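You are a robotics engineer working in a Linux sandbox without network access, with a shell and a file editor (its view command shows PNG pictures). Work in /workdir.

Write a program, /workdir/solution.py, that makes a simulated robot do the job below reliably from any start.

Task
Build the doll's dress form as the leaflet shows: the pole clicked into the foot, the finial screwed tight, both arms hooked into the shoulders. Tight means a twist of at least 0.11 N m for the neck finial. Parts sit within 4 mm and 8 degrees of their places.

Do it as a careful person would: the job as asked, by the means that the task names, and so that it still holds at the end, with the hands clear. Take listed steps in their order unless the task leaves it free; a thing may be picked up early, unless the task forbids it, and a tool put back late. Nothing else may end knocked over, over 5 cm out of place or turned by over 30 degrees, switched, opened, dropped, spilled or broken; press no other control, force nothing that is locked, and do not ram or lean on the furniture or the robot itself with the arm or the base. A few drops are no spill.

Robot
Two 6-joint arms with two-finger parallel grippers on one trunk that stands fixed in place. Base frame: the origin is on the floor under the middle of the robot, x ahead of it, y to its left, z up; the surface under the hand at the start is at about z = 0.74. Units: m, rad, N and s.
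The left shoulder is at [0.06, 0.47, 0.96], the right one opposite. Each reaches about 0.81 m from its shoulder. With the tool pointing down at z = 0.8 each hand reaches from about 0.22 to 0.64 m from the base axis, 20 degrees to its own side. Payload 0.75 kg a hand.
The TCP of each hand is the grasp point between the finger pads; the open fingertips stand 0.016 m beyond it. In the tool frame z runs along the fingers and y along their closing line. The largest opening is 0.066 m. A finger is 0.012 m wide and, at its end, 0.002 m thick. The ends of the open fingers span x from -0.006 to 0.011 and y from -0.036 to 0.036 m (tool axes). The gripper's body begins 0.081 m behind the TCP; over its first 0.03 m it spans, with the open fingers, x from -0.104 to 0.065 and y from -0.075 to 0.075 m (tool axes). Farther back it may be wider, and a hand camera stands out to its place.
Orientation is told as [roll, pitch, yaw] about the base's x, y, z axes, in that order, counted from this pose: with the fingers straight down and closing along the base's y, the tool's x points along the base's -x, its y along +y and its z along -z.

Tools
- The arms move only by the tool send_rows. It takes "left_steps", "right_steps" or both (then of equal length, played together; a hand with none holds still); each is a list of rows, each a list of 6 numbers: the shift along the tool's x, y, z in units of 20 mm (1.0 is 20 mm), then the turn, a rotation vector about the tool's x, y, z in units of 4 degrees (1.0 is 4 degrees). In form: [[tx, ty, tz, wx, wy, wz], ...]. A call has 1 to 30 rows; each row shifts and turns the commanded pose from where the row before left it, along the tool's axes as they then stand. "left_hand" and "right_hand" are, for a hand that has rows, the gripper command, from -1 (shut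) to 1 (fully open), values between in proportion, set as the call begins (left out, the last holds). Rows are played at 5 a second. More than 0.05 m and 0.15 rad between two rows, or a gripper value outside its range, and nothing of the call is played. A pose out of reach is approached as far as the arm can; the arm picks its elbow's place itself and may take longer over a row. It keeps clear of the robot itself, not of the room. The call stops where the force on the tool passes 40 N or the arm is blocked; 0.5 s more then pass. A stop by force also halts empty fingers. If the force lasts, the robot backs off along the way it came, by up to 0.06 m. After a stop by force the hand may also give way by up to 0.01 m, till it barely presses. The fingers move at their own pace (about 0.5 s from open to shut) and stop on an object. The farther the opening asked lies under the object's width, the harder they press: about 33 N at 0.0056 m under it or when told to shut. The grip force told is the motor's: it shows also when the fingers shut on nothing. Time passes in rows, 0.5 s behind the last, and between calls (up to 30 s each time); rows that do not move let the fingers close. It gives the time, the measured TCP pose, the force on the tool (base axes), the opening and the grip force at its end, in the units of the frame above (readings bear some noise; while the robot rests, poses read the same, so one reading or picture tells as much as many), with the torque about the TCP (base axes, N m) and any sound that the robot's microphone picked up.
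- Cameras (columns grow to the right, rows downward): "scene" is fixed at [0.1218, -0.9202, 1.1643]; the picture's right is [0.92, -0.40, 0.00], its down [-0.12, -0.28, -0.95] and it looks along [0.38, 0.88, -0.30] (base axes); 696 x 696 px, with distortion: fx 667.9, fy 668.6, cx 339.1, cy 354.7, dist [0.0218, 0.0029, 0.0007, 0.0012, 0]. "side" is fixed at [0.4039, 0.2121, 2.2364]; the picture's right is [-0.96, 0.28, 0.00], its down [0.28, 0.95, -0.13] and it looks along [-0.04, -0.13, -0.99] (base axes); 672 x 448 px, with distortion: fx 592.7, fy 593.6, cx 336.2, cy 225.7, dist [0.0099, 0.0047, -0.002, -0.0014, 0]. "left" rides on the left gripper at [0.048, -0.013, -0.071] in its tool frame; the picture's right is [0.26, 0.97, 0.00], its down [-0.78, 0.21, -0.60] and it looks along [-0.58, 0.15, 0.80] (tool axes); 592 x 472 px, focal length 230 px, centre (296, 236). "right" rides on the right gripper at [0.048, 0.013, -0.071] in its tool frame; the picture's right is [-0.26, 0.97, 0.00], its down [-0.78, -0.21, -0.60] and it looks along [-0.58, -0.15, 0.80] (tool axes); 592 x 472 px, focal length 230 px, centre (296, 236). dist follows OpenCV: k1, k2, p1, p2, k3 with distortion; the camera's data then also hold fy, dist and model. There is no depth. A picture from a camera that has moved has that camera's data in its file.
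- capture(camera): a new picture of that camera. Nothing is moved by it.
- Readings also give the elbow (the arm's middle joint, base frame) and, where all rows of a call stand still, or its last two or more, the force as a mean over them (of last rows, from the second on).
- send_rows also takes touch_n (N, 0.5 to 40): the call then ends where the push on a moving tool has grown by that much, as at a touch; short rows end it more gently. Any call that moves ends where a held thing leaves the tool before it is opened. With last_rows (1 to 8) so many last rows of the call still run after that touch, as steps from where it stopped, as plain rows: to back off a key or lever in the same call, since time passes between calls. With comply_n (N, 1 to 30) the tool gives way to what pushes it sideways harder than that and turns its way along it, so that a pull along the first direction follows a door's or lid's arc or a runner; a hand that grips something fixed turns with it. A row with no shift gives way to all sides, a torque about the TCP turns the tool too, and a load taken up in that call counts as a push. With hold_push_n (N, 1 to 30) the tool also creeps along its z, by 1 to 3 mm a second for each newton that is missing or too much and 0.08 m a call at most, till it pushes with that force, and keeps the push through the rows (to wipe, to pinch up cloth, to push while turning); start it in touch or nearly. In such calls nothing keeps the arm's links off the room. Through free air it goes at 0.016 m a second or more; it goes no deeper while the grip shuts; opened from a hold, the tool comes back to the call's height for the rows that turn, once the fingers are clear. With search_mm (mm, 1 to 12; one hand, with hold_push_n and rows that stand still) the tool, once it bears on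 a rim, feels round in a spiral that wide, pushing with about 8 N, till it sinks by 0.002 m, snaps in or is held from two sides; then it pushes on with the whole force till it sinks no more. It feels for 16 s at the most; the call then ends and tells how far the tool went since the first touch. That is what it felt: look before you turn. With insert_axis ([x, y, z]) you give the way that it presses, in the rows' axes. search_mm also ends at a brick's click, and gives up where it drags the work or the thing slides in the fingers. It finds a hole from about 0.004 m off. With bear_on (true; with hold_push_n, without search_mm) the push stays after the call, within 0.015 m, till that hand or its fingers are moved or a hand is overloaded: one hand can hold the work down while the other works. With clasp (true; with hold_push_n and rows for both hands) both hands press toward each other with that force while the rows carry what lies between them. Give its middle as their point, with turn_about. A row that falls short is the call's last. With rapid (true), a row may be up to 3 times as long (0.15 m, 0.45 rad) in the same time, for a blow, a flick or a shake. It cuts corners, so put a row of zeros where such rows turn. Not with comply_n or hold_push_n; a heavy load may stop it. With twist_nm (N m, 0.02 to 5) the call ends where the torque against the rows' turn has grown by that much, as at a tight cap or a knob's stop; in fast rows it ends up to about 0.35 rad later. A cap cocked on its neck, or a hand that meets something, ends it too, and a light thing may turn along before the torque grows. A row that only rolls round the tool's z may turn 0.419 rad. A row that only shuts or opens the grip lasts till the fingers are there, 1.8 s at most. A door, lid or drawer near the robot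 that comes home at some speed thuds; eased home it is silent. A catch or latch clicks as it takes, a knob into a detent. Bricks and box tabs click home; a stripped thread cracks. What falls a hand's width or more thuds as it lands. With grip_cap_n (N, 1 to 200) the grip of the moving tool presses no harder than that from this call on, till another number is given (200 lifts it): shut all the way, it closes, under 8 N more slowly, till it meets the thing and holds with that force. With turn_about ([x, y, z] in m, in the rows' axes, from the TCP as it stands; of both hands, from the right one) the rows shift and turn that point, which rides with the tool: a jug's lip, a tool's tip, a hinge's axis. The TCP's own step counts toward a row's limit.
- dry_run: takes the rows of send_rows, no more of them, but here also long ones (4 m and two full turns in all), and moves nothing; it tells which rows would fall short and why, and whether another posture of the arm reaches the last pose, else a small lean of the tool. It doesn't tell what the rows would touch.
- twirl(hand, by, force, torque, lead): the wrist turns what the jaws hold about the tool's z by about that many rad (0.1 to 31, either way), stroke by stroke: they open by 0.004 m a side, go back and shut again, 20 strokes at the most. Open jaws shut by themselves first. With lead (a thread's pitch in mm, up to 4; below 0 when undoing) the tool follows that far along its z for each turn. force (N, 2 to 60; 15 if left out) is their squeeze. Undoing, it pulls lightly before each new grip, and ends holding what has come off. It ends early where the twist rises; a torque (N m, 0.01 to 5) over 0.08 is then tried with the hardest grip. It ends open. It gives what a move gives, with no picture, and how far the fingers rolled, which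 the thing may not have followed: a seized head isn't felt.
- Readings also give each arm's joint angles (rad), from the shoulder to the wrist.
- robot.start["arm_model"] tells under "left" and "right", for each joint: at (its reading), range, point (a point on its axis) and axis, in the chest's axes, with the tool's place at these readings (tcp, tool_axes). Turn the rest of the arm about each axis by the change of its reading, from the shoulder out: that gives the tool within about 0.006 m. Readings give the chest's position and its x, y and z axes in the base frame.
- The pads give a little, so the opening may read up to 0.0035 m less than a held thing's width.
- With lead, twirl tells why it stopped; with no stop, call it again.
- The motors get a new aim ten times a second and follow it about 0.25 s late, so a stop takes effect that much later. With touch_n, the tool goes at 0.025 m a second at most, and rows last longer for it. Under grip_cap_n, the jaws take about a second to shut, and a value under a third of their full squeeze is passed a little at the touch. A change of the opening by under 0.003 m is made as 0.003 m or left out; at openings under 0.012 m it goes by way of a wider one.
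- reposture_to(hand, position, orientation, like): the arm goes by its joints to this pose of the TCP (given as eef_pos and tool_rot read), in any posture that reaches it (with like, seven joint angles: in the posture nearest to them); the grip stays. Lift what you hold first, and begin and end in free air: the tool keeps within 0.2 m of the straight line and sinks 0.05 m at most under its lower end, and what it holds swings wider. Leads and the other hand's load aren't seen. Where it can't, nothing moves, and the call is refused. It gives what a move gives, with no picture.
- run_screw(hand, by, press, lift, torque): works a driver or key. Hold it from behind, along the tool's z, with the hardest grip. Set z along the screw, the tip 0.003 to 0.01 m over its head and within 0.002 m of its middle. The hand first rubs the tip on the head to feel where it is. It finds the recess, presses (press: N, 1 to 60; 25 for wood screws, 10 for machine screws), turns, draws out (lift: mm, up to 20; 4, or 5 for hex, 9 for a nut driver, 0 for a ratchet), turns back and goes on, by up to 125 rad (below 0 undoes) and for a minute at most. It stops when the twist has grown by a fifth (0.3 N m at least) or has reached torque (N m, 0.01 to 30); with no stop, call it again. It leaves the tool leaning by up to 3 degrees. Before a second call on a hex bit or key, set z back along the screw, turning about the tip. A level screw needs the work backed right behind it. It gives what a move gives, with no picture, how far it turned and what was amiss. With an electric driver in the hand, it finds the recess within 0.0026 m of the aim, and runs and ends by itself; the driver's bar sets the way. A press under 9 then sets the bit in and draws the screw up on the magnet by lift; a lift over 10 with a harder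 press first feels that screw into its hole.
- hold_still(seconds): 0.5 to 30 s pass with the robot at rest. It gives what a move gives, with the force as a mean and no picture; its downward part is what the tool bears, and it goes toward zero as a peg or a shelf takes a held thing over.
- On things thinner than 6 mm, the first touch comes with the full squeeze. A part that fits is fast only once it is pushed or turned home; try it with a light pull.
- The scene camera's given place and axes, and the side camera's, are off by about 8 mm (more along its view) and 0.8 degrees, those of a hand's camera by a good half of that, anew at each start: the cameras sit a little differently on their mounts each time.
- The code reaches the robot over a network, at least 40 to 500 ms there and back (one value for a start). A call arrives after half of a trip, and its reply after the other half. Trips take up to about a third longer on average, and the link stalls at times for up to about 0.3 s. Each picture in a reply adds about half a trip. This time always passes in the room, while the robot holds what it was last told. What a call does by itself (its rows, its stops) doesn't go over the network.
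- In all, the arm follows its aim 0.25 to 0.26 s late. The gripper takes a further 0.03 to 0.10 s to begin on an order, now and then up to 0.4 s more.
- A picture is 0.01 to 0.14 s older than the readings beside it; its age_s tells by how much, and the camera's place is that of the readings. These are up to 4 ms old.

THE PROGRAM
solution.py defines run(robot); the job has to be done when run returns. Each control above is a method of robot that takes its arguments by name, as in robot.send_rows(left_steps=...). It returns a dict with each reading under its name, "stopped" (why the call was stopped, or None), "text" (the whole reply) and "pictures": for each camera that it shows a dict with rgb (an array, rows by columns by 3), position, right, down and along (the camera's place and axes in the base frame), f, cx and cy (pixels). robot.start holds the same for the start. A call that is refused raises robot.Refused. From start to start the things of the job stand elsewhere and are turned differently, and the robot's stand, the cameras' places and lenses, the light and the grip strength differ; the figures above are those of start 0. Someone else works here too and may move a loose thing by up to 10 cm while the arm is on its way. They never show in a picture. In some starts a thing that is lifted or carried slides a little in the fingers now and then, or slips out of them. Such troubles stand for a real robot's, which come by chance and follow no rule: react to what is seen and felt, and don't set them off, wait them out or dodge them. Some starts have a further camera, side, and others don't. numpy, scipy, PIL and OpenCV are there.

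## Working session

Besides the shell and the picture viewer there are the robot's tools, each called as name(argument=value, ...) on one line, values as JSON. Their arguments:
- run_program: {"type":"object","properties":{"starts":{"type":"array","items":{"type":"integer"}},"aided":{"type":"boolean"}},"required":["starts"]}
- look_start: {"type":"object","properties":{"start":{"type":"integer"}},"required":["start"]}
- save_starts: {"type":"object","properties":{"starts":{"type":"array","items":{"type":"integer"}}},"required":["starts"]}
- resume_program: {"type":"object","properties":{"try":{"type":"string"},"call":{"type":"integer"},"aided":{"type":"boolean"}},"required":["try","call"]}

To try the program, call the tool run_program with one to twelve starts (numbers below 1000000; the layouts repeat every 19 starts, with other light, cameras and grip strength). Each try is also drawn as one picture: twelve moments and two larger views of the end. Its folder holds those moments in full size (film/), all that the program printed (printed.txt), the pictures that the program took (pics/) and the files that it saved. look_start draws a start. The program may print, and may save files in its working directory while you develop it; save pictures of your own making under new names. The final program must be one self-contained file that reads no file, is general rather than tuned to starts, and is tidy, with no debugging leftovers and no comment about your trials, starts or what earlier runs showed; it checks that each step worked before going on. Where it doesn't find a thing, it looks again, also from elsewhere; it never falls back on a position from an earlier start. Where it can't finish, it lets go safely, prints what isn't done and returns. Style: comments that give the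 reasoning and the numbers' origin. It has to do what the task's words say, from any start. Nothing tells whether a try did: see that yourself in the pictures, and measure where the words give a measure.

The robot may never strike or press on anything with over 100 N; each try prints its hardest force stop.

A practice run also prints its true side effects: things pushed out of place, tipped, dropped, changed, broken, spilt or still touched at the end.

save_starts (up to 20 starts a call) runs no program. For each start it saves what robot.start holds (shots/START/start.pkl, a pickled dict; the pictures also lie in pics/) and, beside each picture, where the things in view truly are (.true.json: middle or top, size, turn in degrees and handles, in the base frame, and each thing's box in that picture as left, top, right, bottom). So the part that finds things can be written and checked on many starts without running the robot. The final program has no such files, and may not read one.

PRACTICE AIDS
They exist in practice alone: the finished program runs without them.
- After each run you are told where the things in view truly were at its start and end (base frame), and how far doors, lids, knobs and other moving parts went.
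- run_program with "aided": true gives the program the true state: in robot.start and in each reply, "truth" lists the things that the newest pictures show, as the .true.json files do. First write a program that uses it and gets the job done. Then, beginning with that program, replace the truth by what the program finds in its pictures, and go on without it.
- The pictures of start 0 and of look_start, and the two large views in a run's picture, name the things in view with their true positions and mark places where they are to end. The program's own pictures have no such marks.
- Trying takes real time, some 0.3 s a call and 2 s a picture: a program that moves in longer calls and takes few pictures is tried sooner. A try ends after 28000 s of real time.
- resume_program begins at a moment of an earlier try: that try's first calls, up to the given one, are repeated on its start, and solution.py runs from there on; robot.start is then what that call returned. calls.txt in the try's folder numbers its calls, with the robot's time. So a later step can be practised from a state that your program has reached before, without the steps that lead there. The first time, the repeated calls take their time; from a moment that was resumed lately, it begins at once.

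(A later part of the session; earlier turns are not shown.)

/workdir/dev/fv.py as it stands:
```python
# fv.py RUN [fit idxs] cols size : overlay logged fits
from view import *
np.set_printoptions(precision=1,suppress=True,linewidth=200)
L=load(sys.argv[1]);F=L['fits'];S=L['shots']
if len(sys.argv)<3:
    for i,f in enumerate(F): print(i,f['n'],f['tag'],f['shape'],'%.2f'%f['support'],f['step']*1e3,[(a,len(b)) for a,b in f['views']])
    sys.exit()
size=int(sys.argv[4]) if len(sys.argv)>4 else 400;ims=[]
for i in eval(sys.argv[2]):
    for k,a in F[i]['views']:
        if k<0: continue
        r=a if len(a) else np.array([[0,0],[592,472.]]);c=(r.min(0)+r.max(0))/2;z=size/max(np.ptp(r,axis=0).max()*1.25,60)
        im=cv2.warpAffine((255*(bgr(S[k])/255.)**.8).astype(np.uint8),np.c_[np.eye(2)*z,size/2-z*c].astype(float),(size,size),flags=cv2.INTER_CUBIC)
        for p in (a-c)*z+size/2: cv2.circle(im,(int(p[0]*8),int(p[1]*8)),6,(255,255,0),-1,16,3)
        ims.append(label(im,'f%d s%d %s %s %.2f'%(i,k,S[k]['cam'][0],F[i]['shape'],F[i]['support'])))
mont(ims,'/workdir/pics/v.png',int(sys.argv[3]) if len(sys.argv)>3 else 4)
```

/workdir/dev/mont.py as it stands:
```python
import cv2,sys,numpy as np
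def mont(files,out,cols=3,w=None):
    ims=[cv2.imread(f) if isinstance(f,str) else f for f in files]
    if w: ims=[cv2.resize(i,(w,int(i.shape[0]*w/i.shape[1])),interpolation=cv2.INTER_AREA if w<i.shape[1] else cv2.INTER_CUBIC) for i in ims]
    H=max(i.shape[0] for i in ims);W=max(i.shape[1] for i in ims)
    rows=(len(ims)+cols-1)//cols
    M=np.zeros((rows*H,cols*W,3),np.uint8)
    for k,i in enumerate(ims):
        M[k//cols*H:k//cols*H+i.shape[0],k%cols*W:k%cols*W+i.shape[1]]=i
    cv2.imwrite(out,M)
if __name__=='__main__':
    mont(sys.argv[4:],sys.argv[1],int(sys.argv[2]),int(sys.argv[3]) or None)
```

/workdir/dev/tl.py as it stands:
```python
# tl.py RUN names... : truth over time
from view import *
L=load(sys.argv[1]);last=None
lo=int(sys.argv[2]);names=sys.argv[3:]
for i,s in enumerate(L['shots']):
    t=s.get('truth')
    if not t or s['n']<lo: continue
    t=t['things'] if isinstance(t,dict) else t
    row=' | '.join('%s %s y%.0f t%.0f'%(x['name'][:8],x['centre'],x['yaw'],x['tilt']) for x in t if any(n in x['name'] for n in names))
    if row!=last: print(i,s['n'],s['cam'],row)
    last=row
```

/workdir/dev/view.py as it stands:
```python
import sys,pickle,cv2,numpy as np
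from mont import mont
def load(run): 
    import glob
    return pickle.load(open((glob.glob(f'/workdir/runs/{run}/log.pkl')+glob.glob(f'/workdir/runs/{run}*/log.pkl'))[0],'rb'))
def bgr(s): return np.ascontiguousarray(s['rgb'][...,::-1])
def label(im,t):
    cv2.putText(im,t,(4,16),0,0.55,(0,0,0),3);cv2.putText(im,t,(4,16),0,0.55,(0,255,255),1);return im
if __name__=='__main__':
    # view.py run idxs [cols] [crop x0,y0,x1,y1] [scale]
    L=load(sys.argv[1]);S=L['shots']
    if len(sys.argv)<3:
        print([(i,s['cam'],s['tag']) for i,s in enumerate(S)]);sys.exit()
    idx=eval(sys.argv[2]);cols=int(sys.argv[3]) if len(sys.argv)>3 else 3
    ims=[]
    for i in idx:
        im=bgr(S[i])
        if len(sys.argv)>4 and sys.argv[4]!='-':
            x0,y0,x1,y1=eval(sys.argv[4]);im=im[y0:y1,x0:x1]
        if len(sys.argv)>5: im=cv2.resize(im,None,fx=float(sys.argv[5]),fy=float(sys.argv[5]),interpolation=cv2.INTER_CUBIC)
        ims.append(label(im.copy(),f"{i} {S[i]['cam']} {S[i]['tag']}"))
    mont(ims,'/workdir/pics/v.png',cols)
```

View /workdir/pics/v.png

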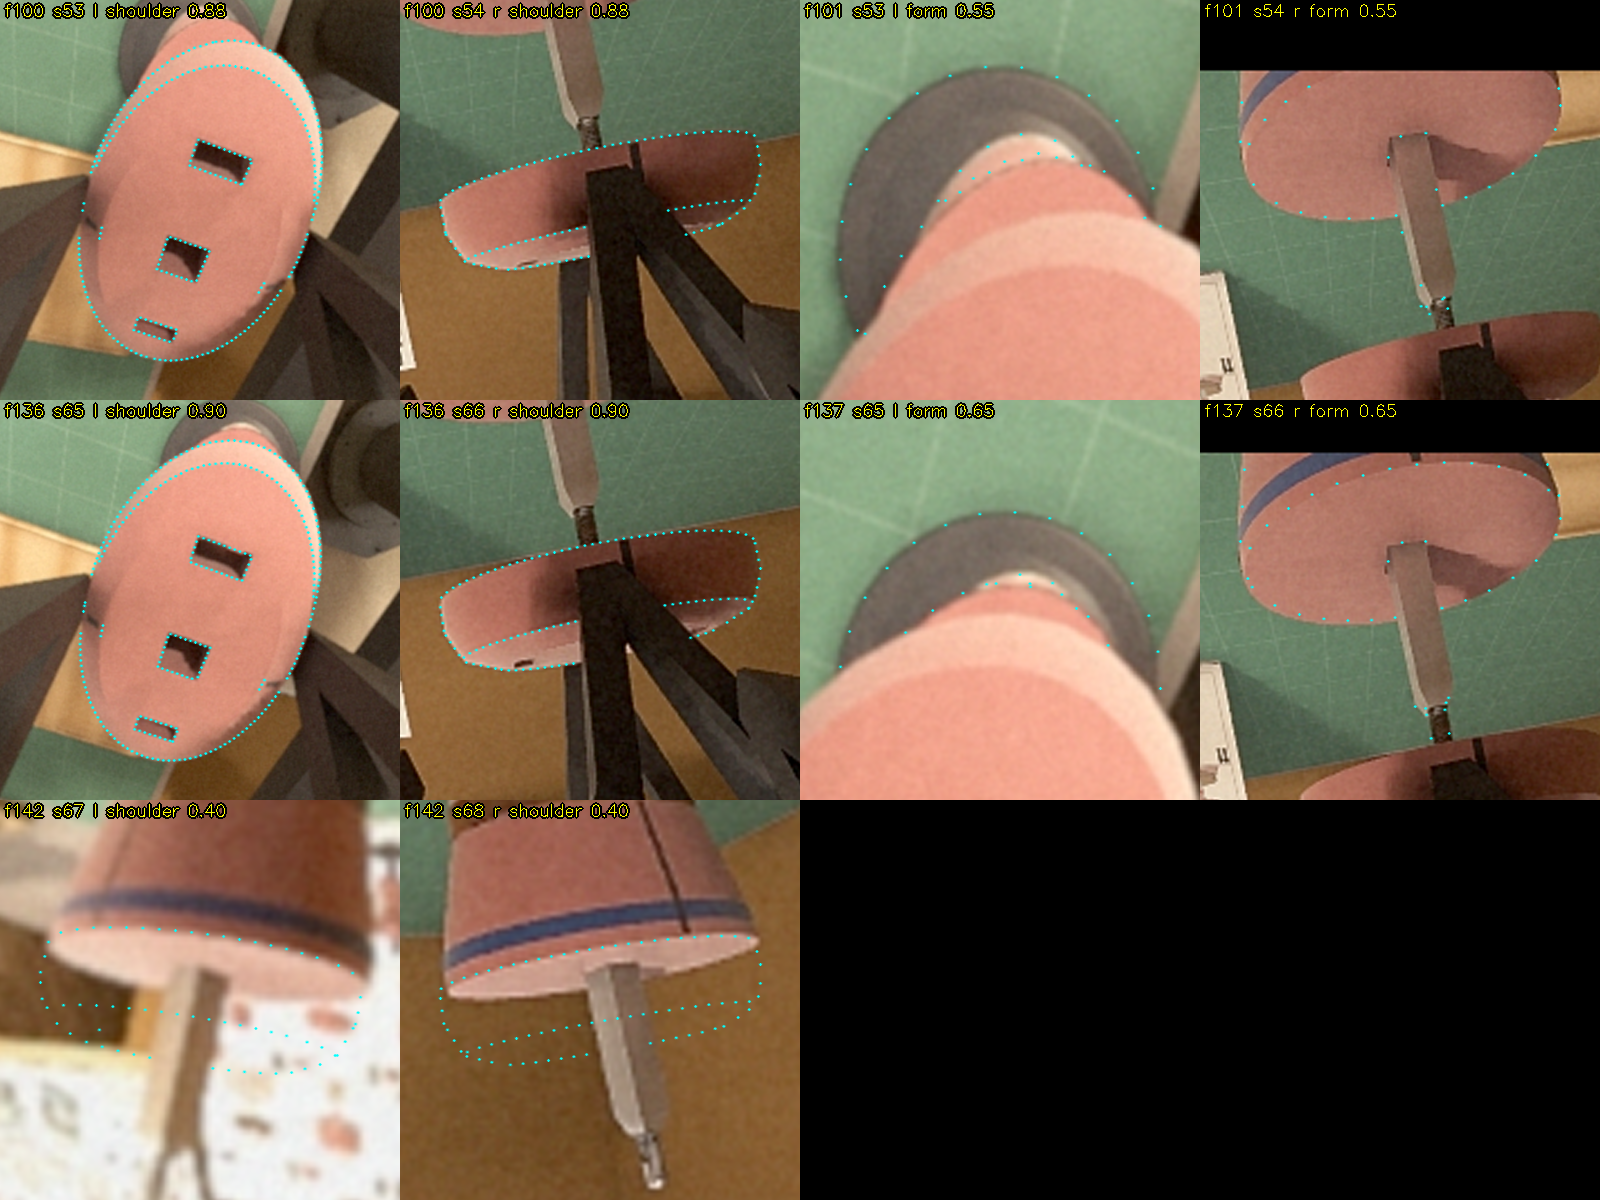

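```bash
cd /workdir/dev; cat > mv.py <<'E'
from view import *
np.set_printoptions(precision=1,suppress=True,linewidth=200)
L=load(sys.argv[1]);lo,hi=int(sys.argv[2]),int(sys.argv[3])
for m in L['moves']:
    if lo<=m['n']<=hi: print(m['n'],m['arm'][0],m['rows'],'e',m['e']*1e3,'F',m['force'],{k:v for k,v in m['k'].items() if v is not None},'q',np.array2string(m['q'],precision=2))
E
python3 mv.py 028_start13 330 395
```

```text
331 l 1 e [ 1.4  0.2  0.9 -4.7 -4.  -2.2] F [-5.7  8.4 -9.4] {} q [ 0.99  0.46  1.01 -0.13  1.61  2.6 ]
332 l 1 e [ 1.8  1.6 -0.5  2.4 -3.2  2.5] F [-0.9  6.7 -5.3] {} q [ 0.99  0.46  1.02 -0.14  1.6   2.62]
333 l 1 e [ 1.6  0.5  0.6 -1.2 -2.4 -3.9] F [ 0.7  3.4 -3.8] {} q [ 0.99  0.46  1.01 -0.14  1.6   2.61]
334 l 1 e [ 0.9  1.   0.8  0.5  1.2 -3.5] F [ 0.8  2.9 -3.4] {} q [ 0.99  0.46  1.01 -0.14  1.6   2.61]
335 l 1 e [ 1.3  0.1  0.8 -2.1 -2.4 -2.8] F [  8.1 -10.4   6.5] {} q [ 1.    0.46  1.01 -0.14  1.6   2.61]
336 l 1 e [ 0.5  1.2 -2.3  2.8  3.  -0.6] F [ 2.3  1.4 -2.5] {} q [ 1.    0.46  1.02 -0.14  1.6   2.61]
337 l 1 e [-0.1  1.   2.7 -0.9 -1.5  1.5] F [-7.8 15.9 -9.6] {} q [ 1.    0.47  0.99 -0.14  1.63  2.62]
338 l 4 e [  0.9   0.2   4.9 -10.8  -6.   -1.9] F [2.5 1.5 0.6] {'free': False} q [ 1.    0.46  1.04 -0.14  1.57  2.62]
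339 l 5 e [  1.7   0.7  11.9 -21.6 -13.3  -3.8] F [-3.3  9.1  5.9] {'free': False} q [ 0.99  0.45  1.09 -0.14  1.52  2.62]
340 l 2 e [-0.1 -0.1  2.6 -0.3 -1.3 -3.6] F [ 7.7 -9.7  7.6] {'free': False} q [ 0.99  0.45  1.06 -0.14  1.56  2.61]
341 l 2 e [-1.4 -2.   0.  -0.8  4.  -0.3] F [ 3.6 -2.5  0.7] {} q [ 1.    0.48  0.97 -0.13  1.64  2.62]
344 l 1 e [-0.4 -1.9  1.6 -7.7 -0.9 -1.2] F [ 2.5 -5.  -1.4] {} q [ 1.    0.46  1.02 -0.13  1.59  2.62]
345 l 1 e [-0.  -0.8  1.7 -5.3  0.8  0.3] F [-0.5  0.8 -1. ] {} q [ 1.    0.46  1.01 -0.13  1.6   2.62]
346 l 1 e [ 0.3 -0.5  1.6 -4.5 -1.1  0.5] F [ 0.6  0.9 -0.2] {} q [ 1.    0.46  1.02 -0.13  1.6   2.62]
347 l 3 e [ 1.9  1.3  4.9 -7.1 -9.4  1.3] F [ 5.9 -5.5  5.3] {'free': False} q [ 0.99  0.45  1.07 -0.13  1.55  2.62]
348 l 5 e [  2.5   1.4  12.4 -15.5 -13.7  -2. ] F [ 9.8 -9.3 20.2] {'free': False} q [ 0.99  0.44  1.11 -0.13  1.51  2.62]
349 l 2 e [-0.7  1.1  0.2  3.7  2.3  1.4] F [-7.6 14.6 -8.7] {'free': False} q [ 0.99  0.44  1.08 -0.13  1.54  2.62]
350 l 2 e [-1.6 -0.3 -0.1  3.5  4.4 -0.7] F [-8.2 14.9 -8.6] {} q [ 1.    0.46  1.01 -0.13  1.61  2.62]
353 l 1 e [ 1.3  0.3  0.7 -2.4 -5.1  1.1] F [ 1.1  1.7 -3.6] {} q [ 1.    0.44  1.04 -0.13  1.57  2.62]
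354 l 1 e [ 0.8  0.7 -0.1  1.6 -1.2  1.6] F [ 1.3 -0.3 -1.5] {} q [ 1.    0.44  1.05 -0.13  1.57  2.62]
355 l 1 e [ 0.9  0.6  0.1  0.5 -2.   0.4] F [ 4.7 -3.4  1.7] {} q [ 1.    0.44  1.05 -0.13  1.57  2.62]
356 l 1 e [ 0.8  0.6  0.3  0.8 -1.9 -1.6] F [ 4.6 -4.   1.6] {} q [ 1.    0.44  1.05 -0.13  1.57  2.61]
357 l 1 e [ 0.8  0.5  0.4  1.  -1.7 -1.7] F [ 5.3 -3.9  1.8] {} q [ 1.    0.44  1.05 -0.13  1.57  2.61]
358 l 1 e [0.1 0.7 1.3 1.1 1.1 0.5] F [ 3.  -1.2  0.5] {} q [ 1.    0.44  1.05 -0.12  1.58  2.62]
359 l 3 e [ 1.8  0.9  2.9 -4.  -3.1 -0.2] F [ 8.3 -6.6  5.6] {'free': False} q [ 0.99  0.44  1.09 -0.12  1.53  2.62]
360 l 4 e [  2.5   1.4   7.7 -10.7  -5.1  -2.4] F [3.9 2.3 8.5] {'free': False} q [ 0.99  0.43  1.13 -0.12  1.49  2.62]
361 l 2 e [ 0.4  0.3  2.1 -1.3 -0.7  1.2] F [ 0.2  1.9 -2.2] {'free': False} q [ 0.99  0.43  1.1  -0.12  1.52  2.61]
362 l 2 e [-1.8 -0.8  0.5  5.5  0.7 -0.6] F [ 4.  -4.9  3.8] {} q [ 1.    0.45  1.02 -0.13  1.6   2.62]
365 l 1 e [-0.6 -0.9 -0.4 -5.1  2.9 -2.1] F [ 2.1 -4.3 -0.8] {} q [ 0.99  0.45  1.03 -0.12  1.58  2.61]
366 l 1 e [ 0.6 -0.4  0.3 -1.9 -3.3 -1.6] F [ 6.1 -8.7  3.7] {} q [ 0.99  0.45  1.03 -0.13  1.58  2.61]
367 l 1 e [-0.6 -0.2  0.4 -2.7  4.2 -0.9] F [-0.7  1.8 -3.1] {} q [ 0.99  0.45  1.03 -0.12  1.58  2.61]
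368 l 3 e [ 0.8  1.3  5.3 -5.6 -7.5 -1.8] F [ 7.1 -8.3  4.5] {'free': False} q [ 0.99  0.44  1.08 -0.13  1.54  2.61]
369 l 2 e [-0.6  0.6  2.5 -0.1  0.2  1.3] F [-10.5  15.7  -9. ] {'free': False} q [ 0.99  0.44  1.04 -0.13  1.57  2.61]
370 l 1 e [-1.6  1.2  0.9 -0.1  0.8 -0.5] F [-7.9 11.5 -8.2] {} q [ 0.99  0.44  1.04 -0.12  1.59  2.61]
373 l 1 e [ 0.7  0.4  0.4 -0.7 -3.  -0.6] F [  7.9 -11.5   5.1] {} q [ 0.99  0.44  1.05 -0.13  1.57  2.61]
374 l 1 e [ 0.7  0.4 -0.1 -0.1 -1.2 -0.2] F [ 6.  -7.   5.2] {} q [ 0.99  0.44  1.06 -0.13  1.57  2.61]
375 l 1 e [ 0.7  0.3  0.1 -0.5 -1.4 -0.3] F [ 1.3  1.8 -1.8] {} q [ 0.99  0.44  1.06 -0.13  1.57  2.61]
376 l 3 e [ 2.2  1.   2.8 -2.8 -4.8 -1.6] F [ 10.  -10.1   9.9] {'free': False} q [ 0.99  0.43  1.1  -0.13  1.53  2.61]
377 l 4 e [  2.2   1.2  12.1 -18.4 -15.1  -2.6] F [ 11.1 -10.4  19.7] {'free': False} q [ 0.99  0.42  1.15 -0.13  1.48  2.62]
378 l 2 e [-0.2 -0.9  3.2 -6.5 -0.9  0.8] F [ 1.4 -1.7  0. ] {'free': False} q [ 0.99  0.42  1.11 -0.12  1.51  2.61]
379 l 2 e [-0.8 -0.2  1.1  1.5 -0.7 -1.2] F [-9.7 14.7 -8.7] {} q [ 1.    0.44  1.03 -0.13  1.59  2.61]
382 l 1 e [-0.2  0.5  0.9 -2.4 -2.1 -0.7] F [-8.8 14.9 -8.8] {} q [ 0.99  0.45  1.04 -0.13  1.57  2.61]
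383 l 3 e [ 2.   0.1  3.5 -4.3 -3.6 -3.2] F [ 6.9 -6.9  9.6] {'free': False} q [ 0.99  0.45  1.07 -0.13  1.54  2.61]
384 l 4 e [  2.1   0.6  15.6 -26.7 -15.9  -0.1] F [ 4.5 -2.1  9.7] {'free': False} q [ 0.99  0.42  1.12 -0.12  1.49  2.62]
385 l 2 e [-0.4  0.3 -0.6  2.6  3.7  0.4] F [-8.  12.4 -8.4] {'free': False} q [ 0.99  0.43  1.09 -0.12  1.52  2.62]
386 l 2 e [-0.   0.6 -1.   7.8  3.4 -0.9] F [-6.1 11.  -7.7] {} q [ 0.99  0.45  1.03 -0.13  1.59  2.61]
389 l 4 e [ 1.7  1.   5.2 -8.7 -7.4 -3.9] F [ 3.3 -3.3  2.5] {'free': False} q [ 0.99  0.43  1.09 -0.13  1.53  2.61]
390 l 2 e [ 0.  -0.   0.9 -1.   1.3  0.7] F [-10.1  14.   -8.3] {'free': False} q [ 0.99  0.44  1.05 -0.12  1.56  2.61]
392 l 22 e [ 0.8 -1.   3.1 -3.  -2.7  0.3] F [ 1.5 -3.2  3.8] {} q [ 0.59 -0.25  2.12 -0.07  1.01  0.18]
393 r 12 e [ 0.3  0.4  1.2 -0.3 -5.2 -4.4] F [5.9 5.  1.6] {} q [ 0.58 -0.26  2.14 -0.02  0.99  0.21]
394 l 6 e [-0.  -1.2  3.2 -5.7  1.4  2.3] F [ 5.4 -4.5  2.9] {'gap': 0.066} q [ 0.86 -0.59  2.58  0.21  0.28 -0.27]
```

```bash
cd /workdir/dev; python3 fv.py 028_start1 "[3,5,6,11,12,23,24]" 4 400
```

```text
(no output)
```

View /workdir/pics/v.png

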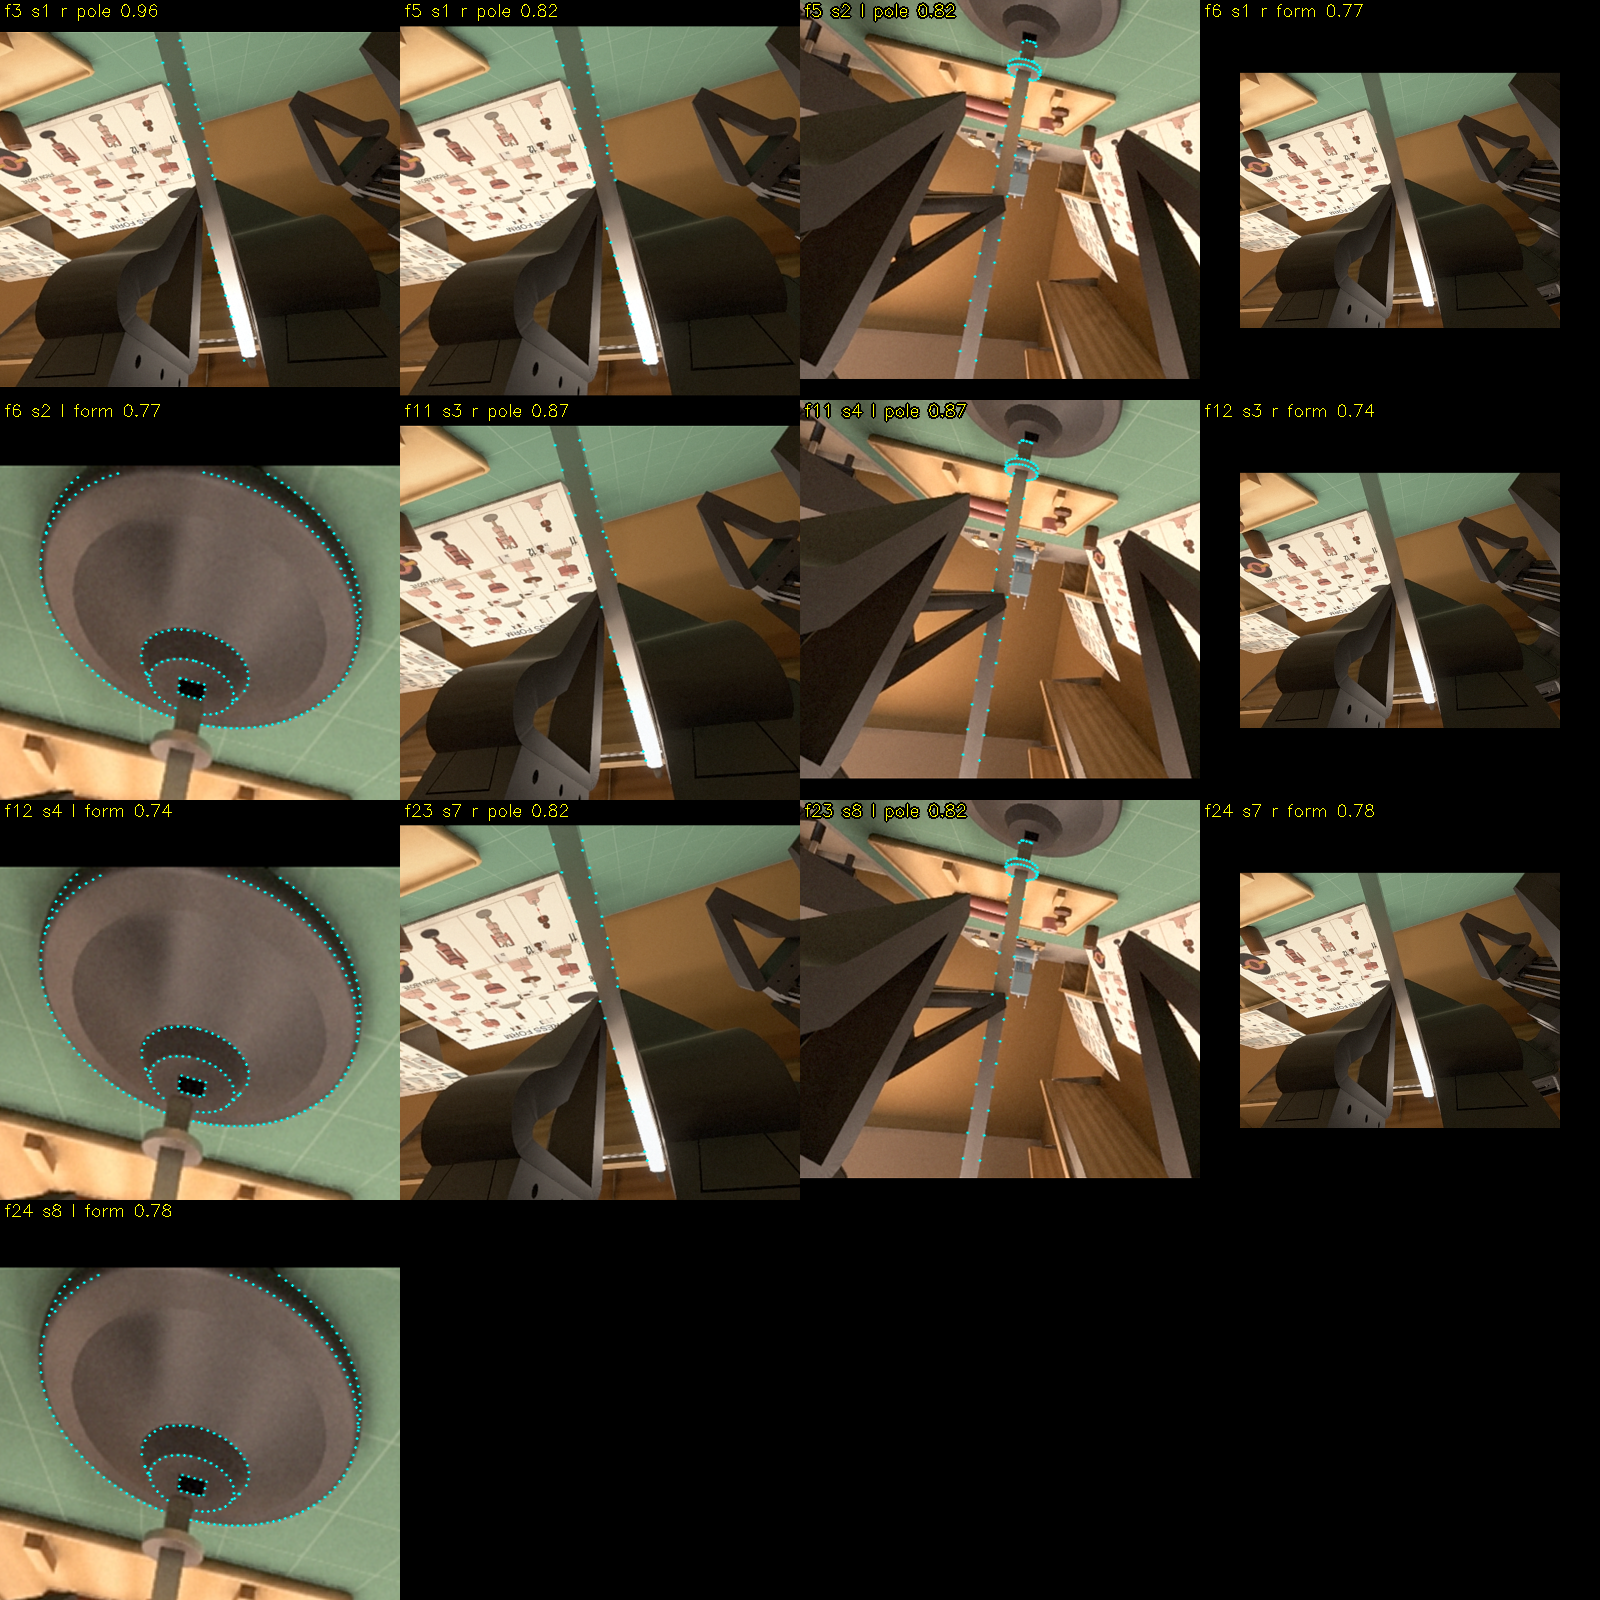

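```bash
cd /workdir/dev; python3 mv.py 028_start0 90 100; python3 - <<'E'
from view import *
L=load('028_start0')
t=L['start']['truth'];t=t['things'] if isinstance(t,dict) else t
for x in t: print(x['name'],x['centre'],x['size'],x.get('yaw'))
for i in (95,96,97): 
    r=L['calls'][i][2];print(r['left_eef_pos'],r['left_tool_rot'],r['left_force'],r['left_elbow'],r['left_joint angles'])
E
ls /workdir/runs/028_start0/film; sed -n 88,100p /workdir/runs/028_start0/calls.txt
```

```text
90 l 9 e [-0.5 -0.4  0.1  0.7  3.4  1.4] F [-4.4  4.2 -1.1] {'gap': 0.066} q [ 0.82  0.25  2.06 -0.12  0.97  2.51]
92 l 2 e [ 0.4  0.1  0.4 -0.1 -3.1 -0.1] F [ 0.7 -0.6  1.9] {} q [ 0.82  0.3   2.07 -0.13  0.9   2.54]
93 l 3 e [-0.5 -0.1  0.2  0.2  0.6 -3.2] F [-3.   2.3  1.4] {} q [ 0.83  0.39  2.08 -0.14  0.81  2.56]
94 l 1 e [ 0.7 -0.5  0.4 -3.6 -5.1  2.7] F [ 1.1 -2.4  1.4] {} q [ 0.82  0.39  2.08 -0.14  0.79  2.57]
96 l 4 e [-1.2 -0.1 -1.7  2.5 10.4  1.2] F [ 0.6 -1.2 -5.3] {} q [ 0.82  0.25  2.05 -0.11  0.98  2.52]
100 l 13 e [-0.8 -0.5 -0.1  2.   2.1 -1.5] F [ 0.7 -0.3 -0.5] {} q [ 0.82  0.25  2.05 -0.12  0.98  2.52]
dress form foot [0.43, 0.06, 0.754] [0.124, 0.124, 0.028] -90.0
pole sleeve [0.524, -0.291, 0.77] [0.029, 0.029, 0.05] 80.0
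hip block [0.3, 0.245, 0.768] [0.092, 0.058, 0.046] -90.0
waist disc [0.3, 0.38, 0.749] [0.073, 0.046, 0.009] -90.0
waist block [0.4, 0.245, 0.759] [0.072, 0.045, 0.028] -90.0
waist disc [0.421, 0.375, 0.749] [0.073, 0.046, 0.009] -115.0
chest block [0.5, 0.245, 0.763] [0.092, 0.058, 0.036] -90.0
shoulder block [0.5, 0.38, 0.755] [0.093, 0.059, 0.02] -90.0
neck block [0.5, -0.21, 0.757] [0.038, 0.038, 0.024] -90.0
padded arm [0.365, -0.173, 0.753] [0.05, 0.024, 0.115] -90.0
padded arm [0.365, -0.258, 0.753] [0.05, 0.024, 0.115] -90.0
square pole [0.402, -0.09, 0.762] [0.024, 0.024, 0.258] -90.0
neck finial [0.5, -0.15, 0.761] [0.032, 0.032, 0.032] -90.0
form block tray [0.4, 0.31, 0.746] [0.28, 0.31, 0.012] -90.0
form fittings tray [0.4, -0.19, 0.748] [0.28, 0.31, 0.017] -90.0
[0.2969, 0.242, 0.8383] [0.016, -0.168, 1.628] [0.6, -1.2, -5.3] [0.1501, 0.3729, 1.2361] [0.824, 0.253, 0.0, 2.049, -0.112, 0.983, 2.52]
[0.3675, 0.6137, 0.8352] [-0.002, -0.142, 2.257] [-2.4, -1.7, -1.0] [0.1798, 0.515, 1.2379] [-0.358, 0.236, 0.0, 2.086, -0.176, 0.871, 2.014]
[0.3674, 0.6136, 0.8352] [-0.002, -0.143, 2.257] [3.6, 2.0, 0.2] [0.1798, 0.515, 1.2379] [-0.358, 0.236, 0.0, 2.086, -0.176, 0.873, 2.014]
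00_0s.png
01_21s.png
02_48s.png
03_76s.png
04_101s.png
05_124s.png
06_162s.png
07_192s.png
08_240s.png
09_291s.png
10_362s.png
11_384s.png
88 181.6 s capture
89 181.9 s capture
90 187.7 s send_rows
91 187.9 s capture
92 189.8 s send_rows
93 191.8 s send_rows
94 193.3 s send_rows
95 194.7 s send_rows
96 196.8 s send_rows
97 200.7 s send_rows
98 201.6 s reposture_to
99 202.9 s send_rows
100 206.8 s send_rows
```

View /workdir/start0/pics/000_side.png

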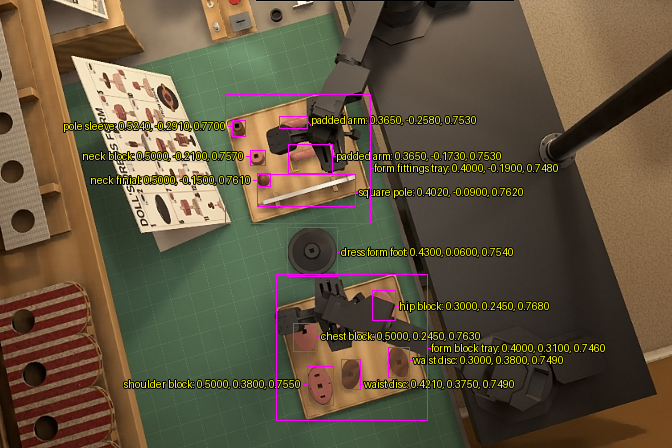

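```bash
cd /workdir/dev; ls /workdir/runs/028_start0/pics | head -30 | tr '\n' ' '; python3 - <<'E'
import cv2,glob
from mont import mont
fs=sorted(glob.glob('/workdir/runs/028_start0/pics/*left.png'))[1:5]+['/workdir/start0/pics/000_scene.png','/workdir/runs/028_start0/film/08_240s.png']
print(fs)
mont([cv2.resize(cv2.imread(f),(592,472)) for f in fs],'/workdir/pics/v.png',3)
E
```

```text
000_left.json 000_left.png 000_right.json 000_right.png 000_scene.json 000_scene.png 000_side.json 000_side.png 004_left.json 004_left.png 007_left.json 007_left.png 009_left.json 009_left.png 012_left.json 012_left.png 014_left.json 014_left.png 017_left.json 017_left.png 021_right.json 021_right.png 023_right.json 023_right.png 026_right.json 026_right.png 028_right.json 028_right.png 031_right.json 031_right.png ['/workdir/runs/028_start0/pics/004_left.png', '/workdir/runs/028_start0/pics/007_left.png', '/workdir/runs/028_start0/pics/009_left.png', '/workdir/runs/028_start0/pics/012_left.png', '/workdir/start0/pics/000_scene.png', '/workdir/runs/028_start0/film/08_240s.png']
```

View /workdir/pics/v.png

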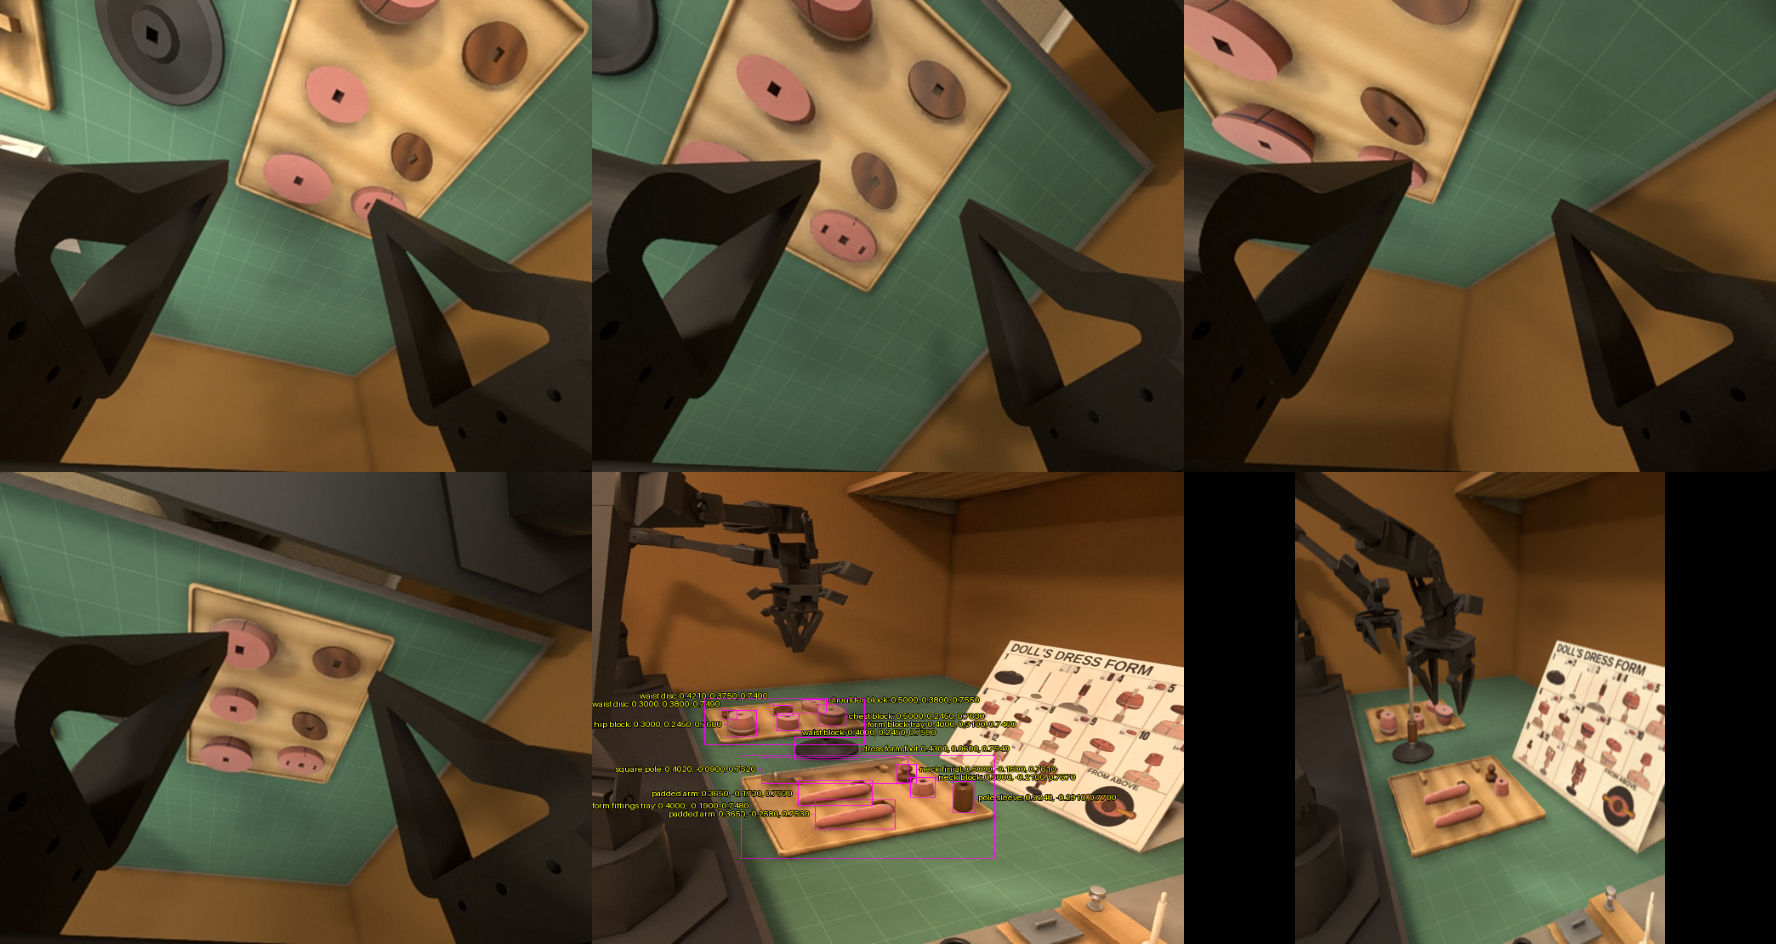

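```bash
cd /workdir/dev; python3 mv.py 028_start1 163 172; python3 fv.py 028_start1 2>/dev/null | awk '$2>=164 && $2<=202' | cut -c1-130; python3 tl.py 028_start1 160 tray | head -3; cat fake.py; cat sv.py t10.py
```

```text
165 l 16 e [-0.6 -0.3 -0.2  0.7  3.2 -1.3] F [-2.9 -0.1  1.5] {'gap': np.float64(0.0658)} q [ 0.12  0.27  2.1  -0.03  0.76  0.27]
167 l 2 e [ 1.2 -0.4 -0.3  1.3 -4.   1.4] F [-1.1  0.1  0.6] {} q [ 0.12  0.34  2.11 -0.03  0.67  0.29]
168 l 3 e [  1.9  -0.4   8.2  -6.   -9.3 -10.7] F [-9.   2.  24.4] {} q [ 0.12  0.41  2.12 -0.02  0.59  0.27]
58 164 waist waist 0.71 [ 0.1 -0.7  0.2 -4.3 -6.8  6.9] [(28, 114), (29, 0)]
59 166 upper disc upper disc 0.96 [-0.1  1.1 -1.7 -0.   0.2 20.6] [(30, 127)]
60 179 upper disc form 0.62 [-1.   1.2 -0.5  0.2 -0.  23.4] [(31, 167), (32, 165)]
61 179 upper disc form 0.63 [ -0.9   1.5  -0.5   1.7  -0.6 210.6] [(31, 167), (32, 167)]
62 179 upper disc form 0.63 [  -1.     0.8   -0.3   -1.4   -0.1 -164.8] [(31, 164), (32, 168)]
63 179 upper disc waist 0.78 [  0.1   0.    0.2  11.8  -5.7 -17.5] [(31, 65), (32, 73)]
64 179 upper disc upper disc 0.37 [  0.1  -0.2   0.3  16.6  -3.5 -11.8] [(31, 55), (32, 64)]
65 188 upper disc upper disc 0.96 [ 0.3  0.6 -1.1 -0.   0.1  4.3] [(36, 127)]
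66 195 upper disc upper disc 0.77 [ 0.8  0.9 -2.3 -6.7 -1.1 17.7] [(37, 193)]
67 201 upper disc upper disc 0.97 [ 1.  -0.1 -1.7 -0.2  0.1 12.3] [(38, 133)]
28 163 left form blo [0.4, 0.26, 0.746] y-90 t0 | form fit [0.4, -0.24, 0.748] y-90 t0
31 177 left form fit [0.4, -0.24, 0.748] y-90 t0 | form blo [0.4, 0.26, 0.746] y-90 t0
32 179 right form blo [0.4, 0.26, 0.746] y-90 t0 | form fit [0.4, -0.24, 0.748] y-90 t0
# ideal robot, perfect vision: checks control flow and planning.  fake.py starts...
import sys,json,os
exec(open('/workdir/dev/lib.py').read());exec(open('/workdir/dev/exp/dbg.py').read())
VERB=os.environ.get('V')
def layout(s):
    T={}
    for c in ['scene','side','left','right']:
        try: d=json.load(open(f'/workdir/shots/{s}/pics/000_{c}.true.json'))
        except: continue
        for t in d['things']: T[(t['name'],tuple(t['centre']))]=t
    return [T[k] for k in sorted(T)]
class Fake:
    class Refused(Exception): pass
    def __init__(s,k):
        s.start=pickle.load(open(f'/workdir/shots/{k}/start.pkl','rb'));s.start['truth']=layout(k)
        s.A={h:Arm(h,s.start) for h in('left','right')};s.t=0;s.strokes=0;s.b=None;s.tq=0.03
    def reply(s,stopped=None,heard=''):
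        r=dict(stopped=stopped,heard=heard,time_s=s.t,text='')
        for h,a in s.A.items():
            r[h+'_joint angles']=np.insert(a.q,2,0);r[h+'_eef_pos']=a.fk(a.q)[:3,3];r[h+'_finger_gap']=a.gap;r[h+'_force']=[0,0,0];r[h+'_torque']=[0,0,s.tq]
        return r
    def send_rows(s,**k):
        stop=None;heard=''
        for h,a in s.A.items():
            rows=k.get(h+'_steps')
            if rows is None: continue
            assert 1<=len(rows)<=30
            for r in np.array(rows):
                assert norm(r[:3])*.02<=.05 and norm(r[3:])*4*DEG<=(.15 if r[:5].any() else .419),r
                T=a.command;a.command=moved(T,T[:3,:3]@r[:3]*.02,T[:3,:3]@r[3:]*4*DEG)
                q=a.ik(a.command)
                if q is None or ((q<a.limits[:,0])|(q>a.limits[:,1])).any(): say('FAKE out of reach',h,q)
                elif np.abs(q-a.q).max()>.5: say('FAKE jump',h,q-a.q);a.q=q
                else: a.q=q
            s.t+=len(rows)*.2+.8
            g=k.get(h+'_hand')
            if g is not None:
                a.gap=(g+1)/2*OPEN
                if g==-1:
                    P=apply(a.tool,PAD*Z);p,T=min(s.b.things(),key=lambda x:distance(x[0].shape.solids,apply(inv(x[1]),P[None]))[0])
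                    a.gap=p.width-2*MM if not(P[2]>1 and s.b.finial in s.b.built) else .02
            if 'twist_nm' in k:
                s.strokes+=1
                if s.strokes>7: stop='twist';s.tq=.25
            if s.b.pole in s.b.built and s.b.pole not in s.b.fast and a.gap<.012: heard='snap'
        return s.reply(stop,heard)
    def reposture_to(s,hand,position,orientation,like): o=orientation;s.A[hand].command=pose(position,rot(o[2]*Z)@rot(o[1]*Y)@rot(o[0]*X)@DOWN);return s.reply()
    def hold_still(s,seconds): s.t+=seconds;return s.reply()
    def capture(s,camera): s.t+=.5;return dict(s.reply(),pictures={camera:s.start['pictures'][camera]})
class View:
    def __init__(s,picture,camera,owner,arms): s.camera=camera;s.tools={a:a.tool for a in arms}
def fit(shape,T,*a,**k):
    TAP.fits.append(dict(support=1.,step=np.zeros(6)));return T,1.
def squared(p,T,v): return T
Calibration.locate=lambda s,a,p:a.tool@a.mount
Calibration.count=lambda s,a:9
Arm.FRICTION=Arm.FRICTION*0.05;Arm.GEAR_FRICTION=Arm.SAG=Arm.SAG*0;Arm.STIFFNESS=Arm.STIFFNESS*30
def furnish(s,views):
    D=things();f=np.array(D['dress form foot'][0]['centre']);g=SPACE[:,:,0];x,y=g[...,0]-f[0],g[...,1]-f[1]
    paper=(x>.19)&(y<-.05)&(y>-.52);trays=(np.abs(x+.03)<.155)&(np.abs(np.abs(y)-.25)<.14)
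    if 'leaflet' in D: c=D['leaflet'][0]['centre'];paper=(g[...,0]>c[0]-.09)&(np.abs(g[...,1]-c[1])<.21)
    s.area=(x>-.21)&(np.abs(y)<.58)&shrunk(~paper,4);s.floor=np.where(trays,TRAY,TABLE);pts=[g[trays&~shrunk(trays,1)]*(1,1,0)+RIM*Z]
    for j in np.nonzero(paper.any(0))[0][::3]: pts.append(g[paper[:,j].argmax(),j]+np.outer(np.arange(0,.27,.012),Z+.36*X))
    s.points=np.concatenate(pts)
Furnishing.__init__=furnish
def spot(s,parts,views):
    if s.foot.pose is not None:
        for p in parts: p.pose=KEPT[p]
        return
    from_truth(s,parts)
    for p in s.doll_arms:
        if p in parts:
            c=np.array(things()['padded arm'][p is s.doll_arms[1]]['centre']);T=pose(R=rot(-np.pi/2*Z)@rot([0,0,0]))
            R=resting(p,p.ups[0]);R=pose(R=rot(-heading(R[:3,2])*Z))@R;p.pose=moved(R,[c[0],c[1]-.0125*np.sign(R[1,0]),TRAY])
    if s.pole in parts: s.pole.pose=moved(s.pole.pose,[0,0,0])
Watcher.spot=spot
def refit_form(s,*a,**k): pass
Watcher.refit_form=refit_form
keep=lambda s,n:None
NT=[0]
def _ft(s):
    if sys.exc_info()[0]:
        print(' '.join(f.name+':'+str(f.lineno) for f in traceback.extract_tb(sys.exc_info()[2]) if f.name!='g'),TAP.tag);raise KeyError
spy(Job,'free_hands',None,_ft)
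KEPT={}
spy(Job,'free_hands',lambda s,r:KEPT.update({p:p.pose for p in s.parts}))
instrument()
LINES=[]
def say(*a): LINES.append('[%d %.0f] '%(TAP.n,TAP.t)+' '.join(map(str,a)))
for k in map(int,sys.argv[1:]):
    LINES.clear();R=Fake(k);b,_=begin(R,Job);R.b=b;t=time.time()
    for a in b.arms: a.droop*=0
    try: b.build()
    except KeyError: pass
    print('start',k,'calls',TAP.n,'sim %.0f'%TAP.t,'cpu %.0f'%(time.time()-t),'left',[p.name for _,p in b.steps_left()],'foot',(b.foot.pose[:2,3]*1e3).round())
    if VERB: print('\n'.join(l for l in LINES if any(w in l for w in VERB.split(','))))
    else: print(' '.join('%s%s/%s/%s>%s%s'%(w[3][0],w[5][1:],w[7],w[9],w[10],'' if w[12]=='0' else 'd'+w[12]) if w[2]=='plan' else 'PUT' if w[2]=='put' else 'FAKE' for w in map(str.split,LINES) if w[2] in('plan','put','FAKE')))
from off import *
import glob
def survey(k,run='025'):
    b,_=ck(f'{run}_start{k}/','survey') if 0 else begin(type('R',(),dict(start={},Refused=Exception))(),Handler,(f'{run}_start{k}/.' ,'survey')) if 0 else (None,None)
    global TAP
    d,extra,st,n,truth=_U(open(f'/workdir/runs/{run}_start{k}/ck_survey.pkl','rb')).load()
    b=Handler.__new__(Handler);b.__dict__.update(d);L=pickle.load(open(f'/workdir/runs/{run}_start{k}/log.pkl','rb'))
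    for p,new in zip(b.parts,kit()): p.__dict__.update(new.__dict__)
    V=[];A={a.name:a for a in b.arms}
    for a in b.arms: a.read(L['start'])
    for a in b.arms: v=View(L['start']['pictures'][a.name],a.tool@a.mount,a,b.arms);v.raw=L['start']['pictures'][a.name]['rgb'];V.append(v)
    for s in L['shots']:
        for a in b.arms: a.q=s['q'][a.name];a.gap=s['gap'][a.name]
        a=A[s['cam']];v=View(s,a.tool@a.mount,a,b.arms);v.raw=s['rgb'];v.grid=s['grid'];V.append(v)
    return b,V,things(L['start']['truth'])
from off import _U
from sv import *
import off
TRUE=pickle.load(open('true025.pkl','rb'));ims=[]
np.set_printoptions(precision=2)
_fr=off.fit_resting;LOG={}
def fr(part,*a,**k):
    o=_fr(part,*a,**k);LOG.setdefault(part.name,[]).append(o[1]);return o
off.fit_resting=fr
for k in map(int,sys.argv[1:]):
    b,V,D=survey(k);t=time.time();F=Furnishing(V);LOG.clear();find(b.parts,V,F,NO_SOLIDS);out=[]
    for p in b.parts:
        s=sorted(LOG.get(p.name,[]))[::-1]+[0,0];e='NONE'
        if p.pose is not None:
            e=min((offset(p.pose@u,T) for n,T in TRUE[k].items() if n.split()[-1]==p.name.split()[-1] for u in p.turns),key=lambda e:norm(e*[10,10,10,1,1,1]));e='%.1f/%.0f'%(norm(e[:3])*1e3,norm(e[3:])/DEG)
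        out.append('%s %.2f>%.2f %s'%(p.name[:4],s[0],s[1],e))
    print(k,'%.1fs'%(time.time()-t),' | '.join(out))
```

```bash
cd /workdir/dev; python3 view.py 028_start1 "[30,36,37]" 3; cat off.py
```

```text
# offline access to a checkpoint:  from off import *; b,extra=ck('016','all')
import sys
exec(open('/workdir/dev/lib.py').read());exec(open('/workdir/dev/exp/dbg.py').read())
class _R:
    start={};Refused=Exception
def ck(run,name,cls=None): return begin(_R(),cls or Handler,(run,name))
from view import load,label,mont,bgr
def views(run,b):
    L=load(run);A={a.name:a for a in b.arms};V={};keepq={a:(a.q,a.gap) for a in b.arms}
    for i,s in enumerate(L['shots']):
        if s['cam'] in A:
            for a in b.arms: a.q=s['q'][a.name];a.gap=s['gap'][a.name]
            V[i]=View(s,s['T'],A[s['cam']],b.arms);V[i].raw=s['rgb'];V[i].i=i;V[i].truth=s.get('truth');V[i].tag=s['tag']
    for a in b.arms: a.q,a.gap=keepq[a]
    return V,L
QUIET=True
```

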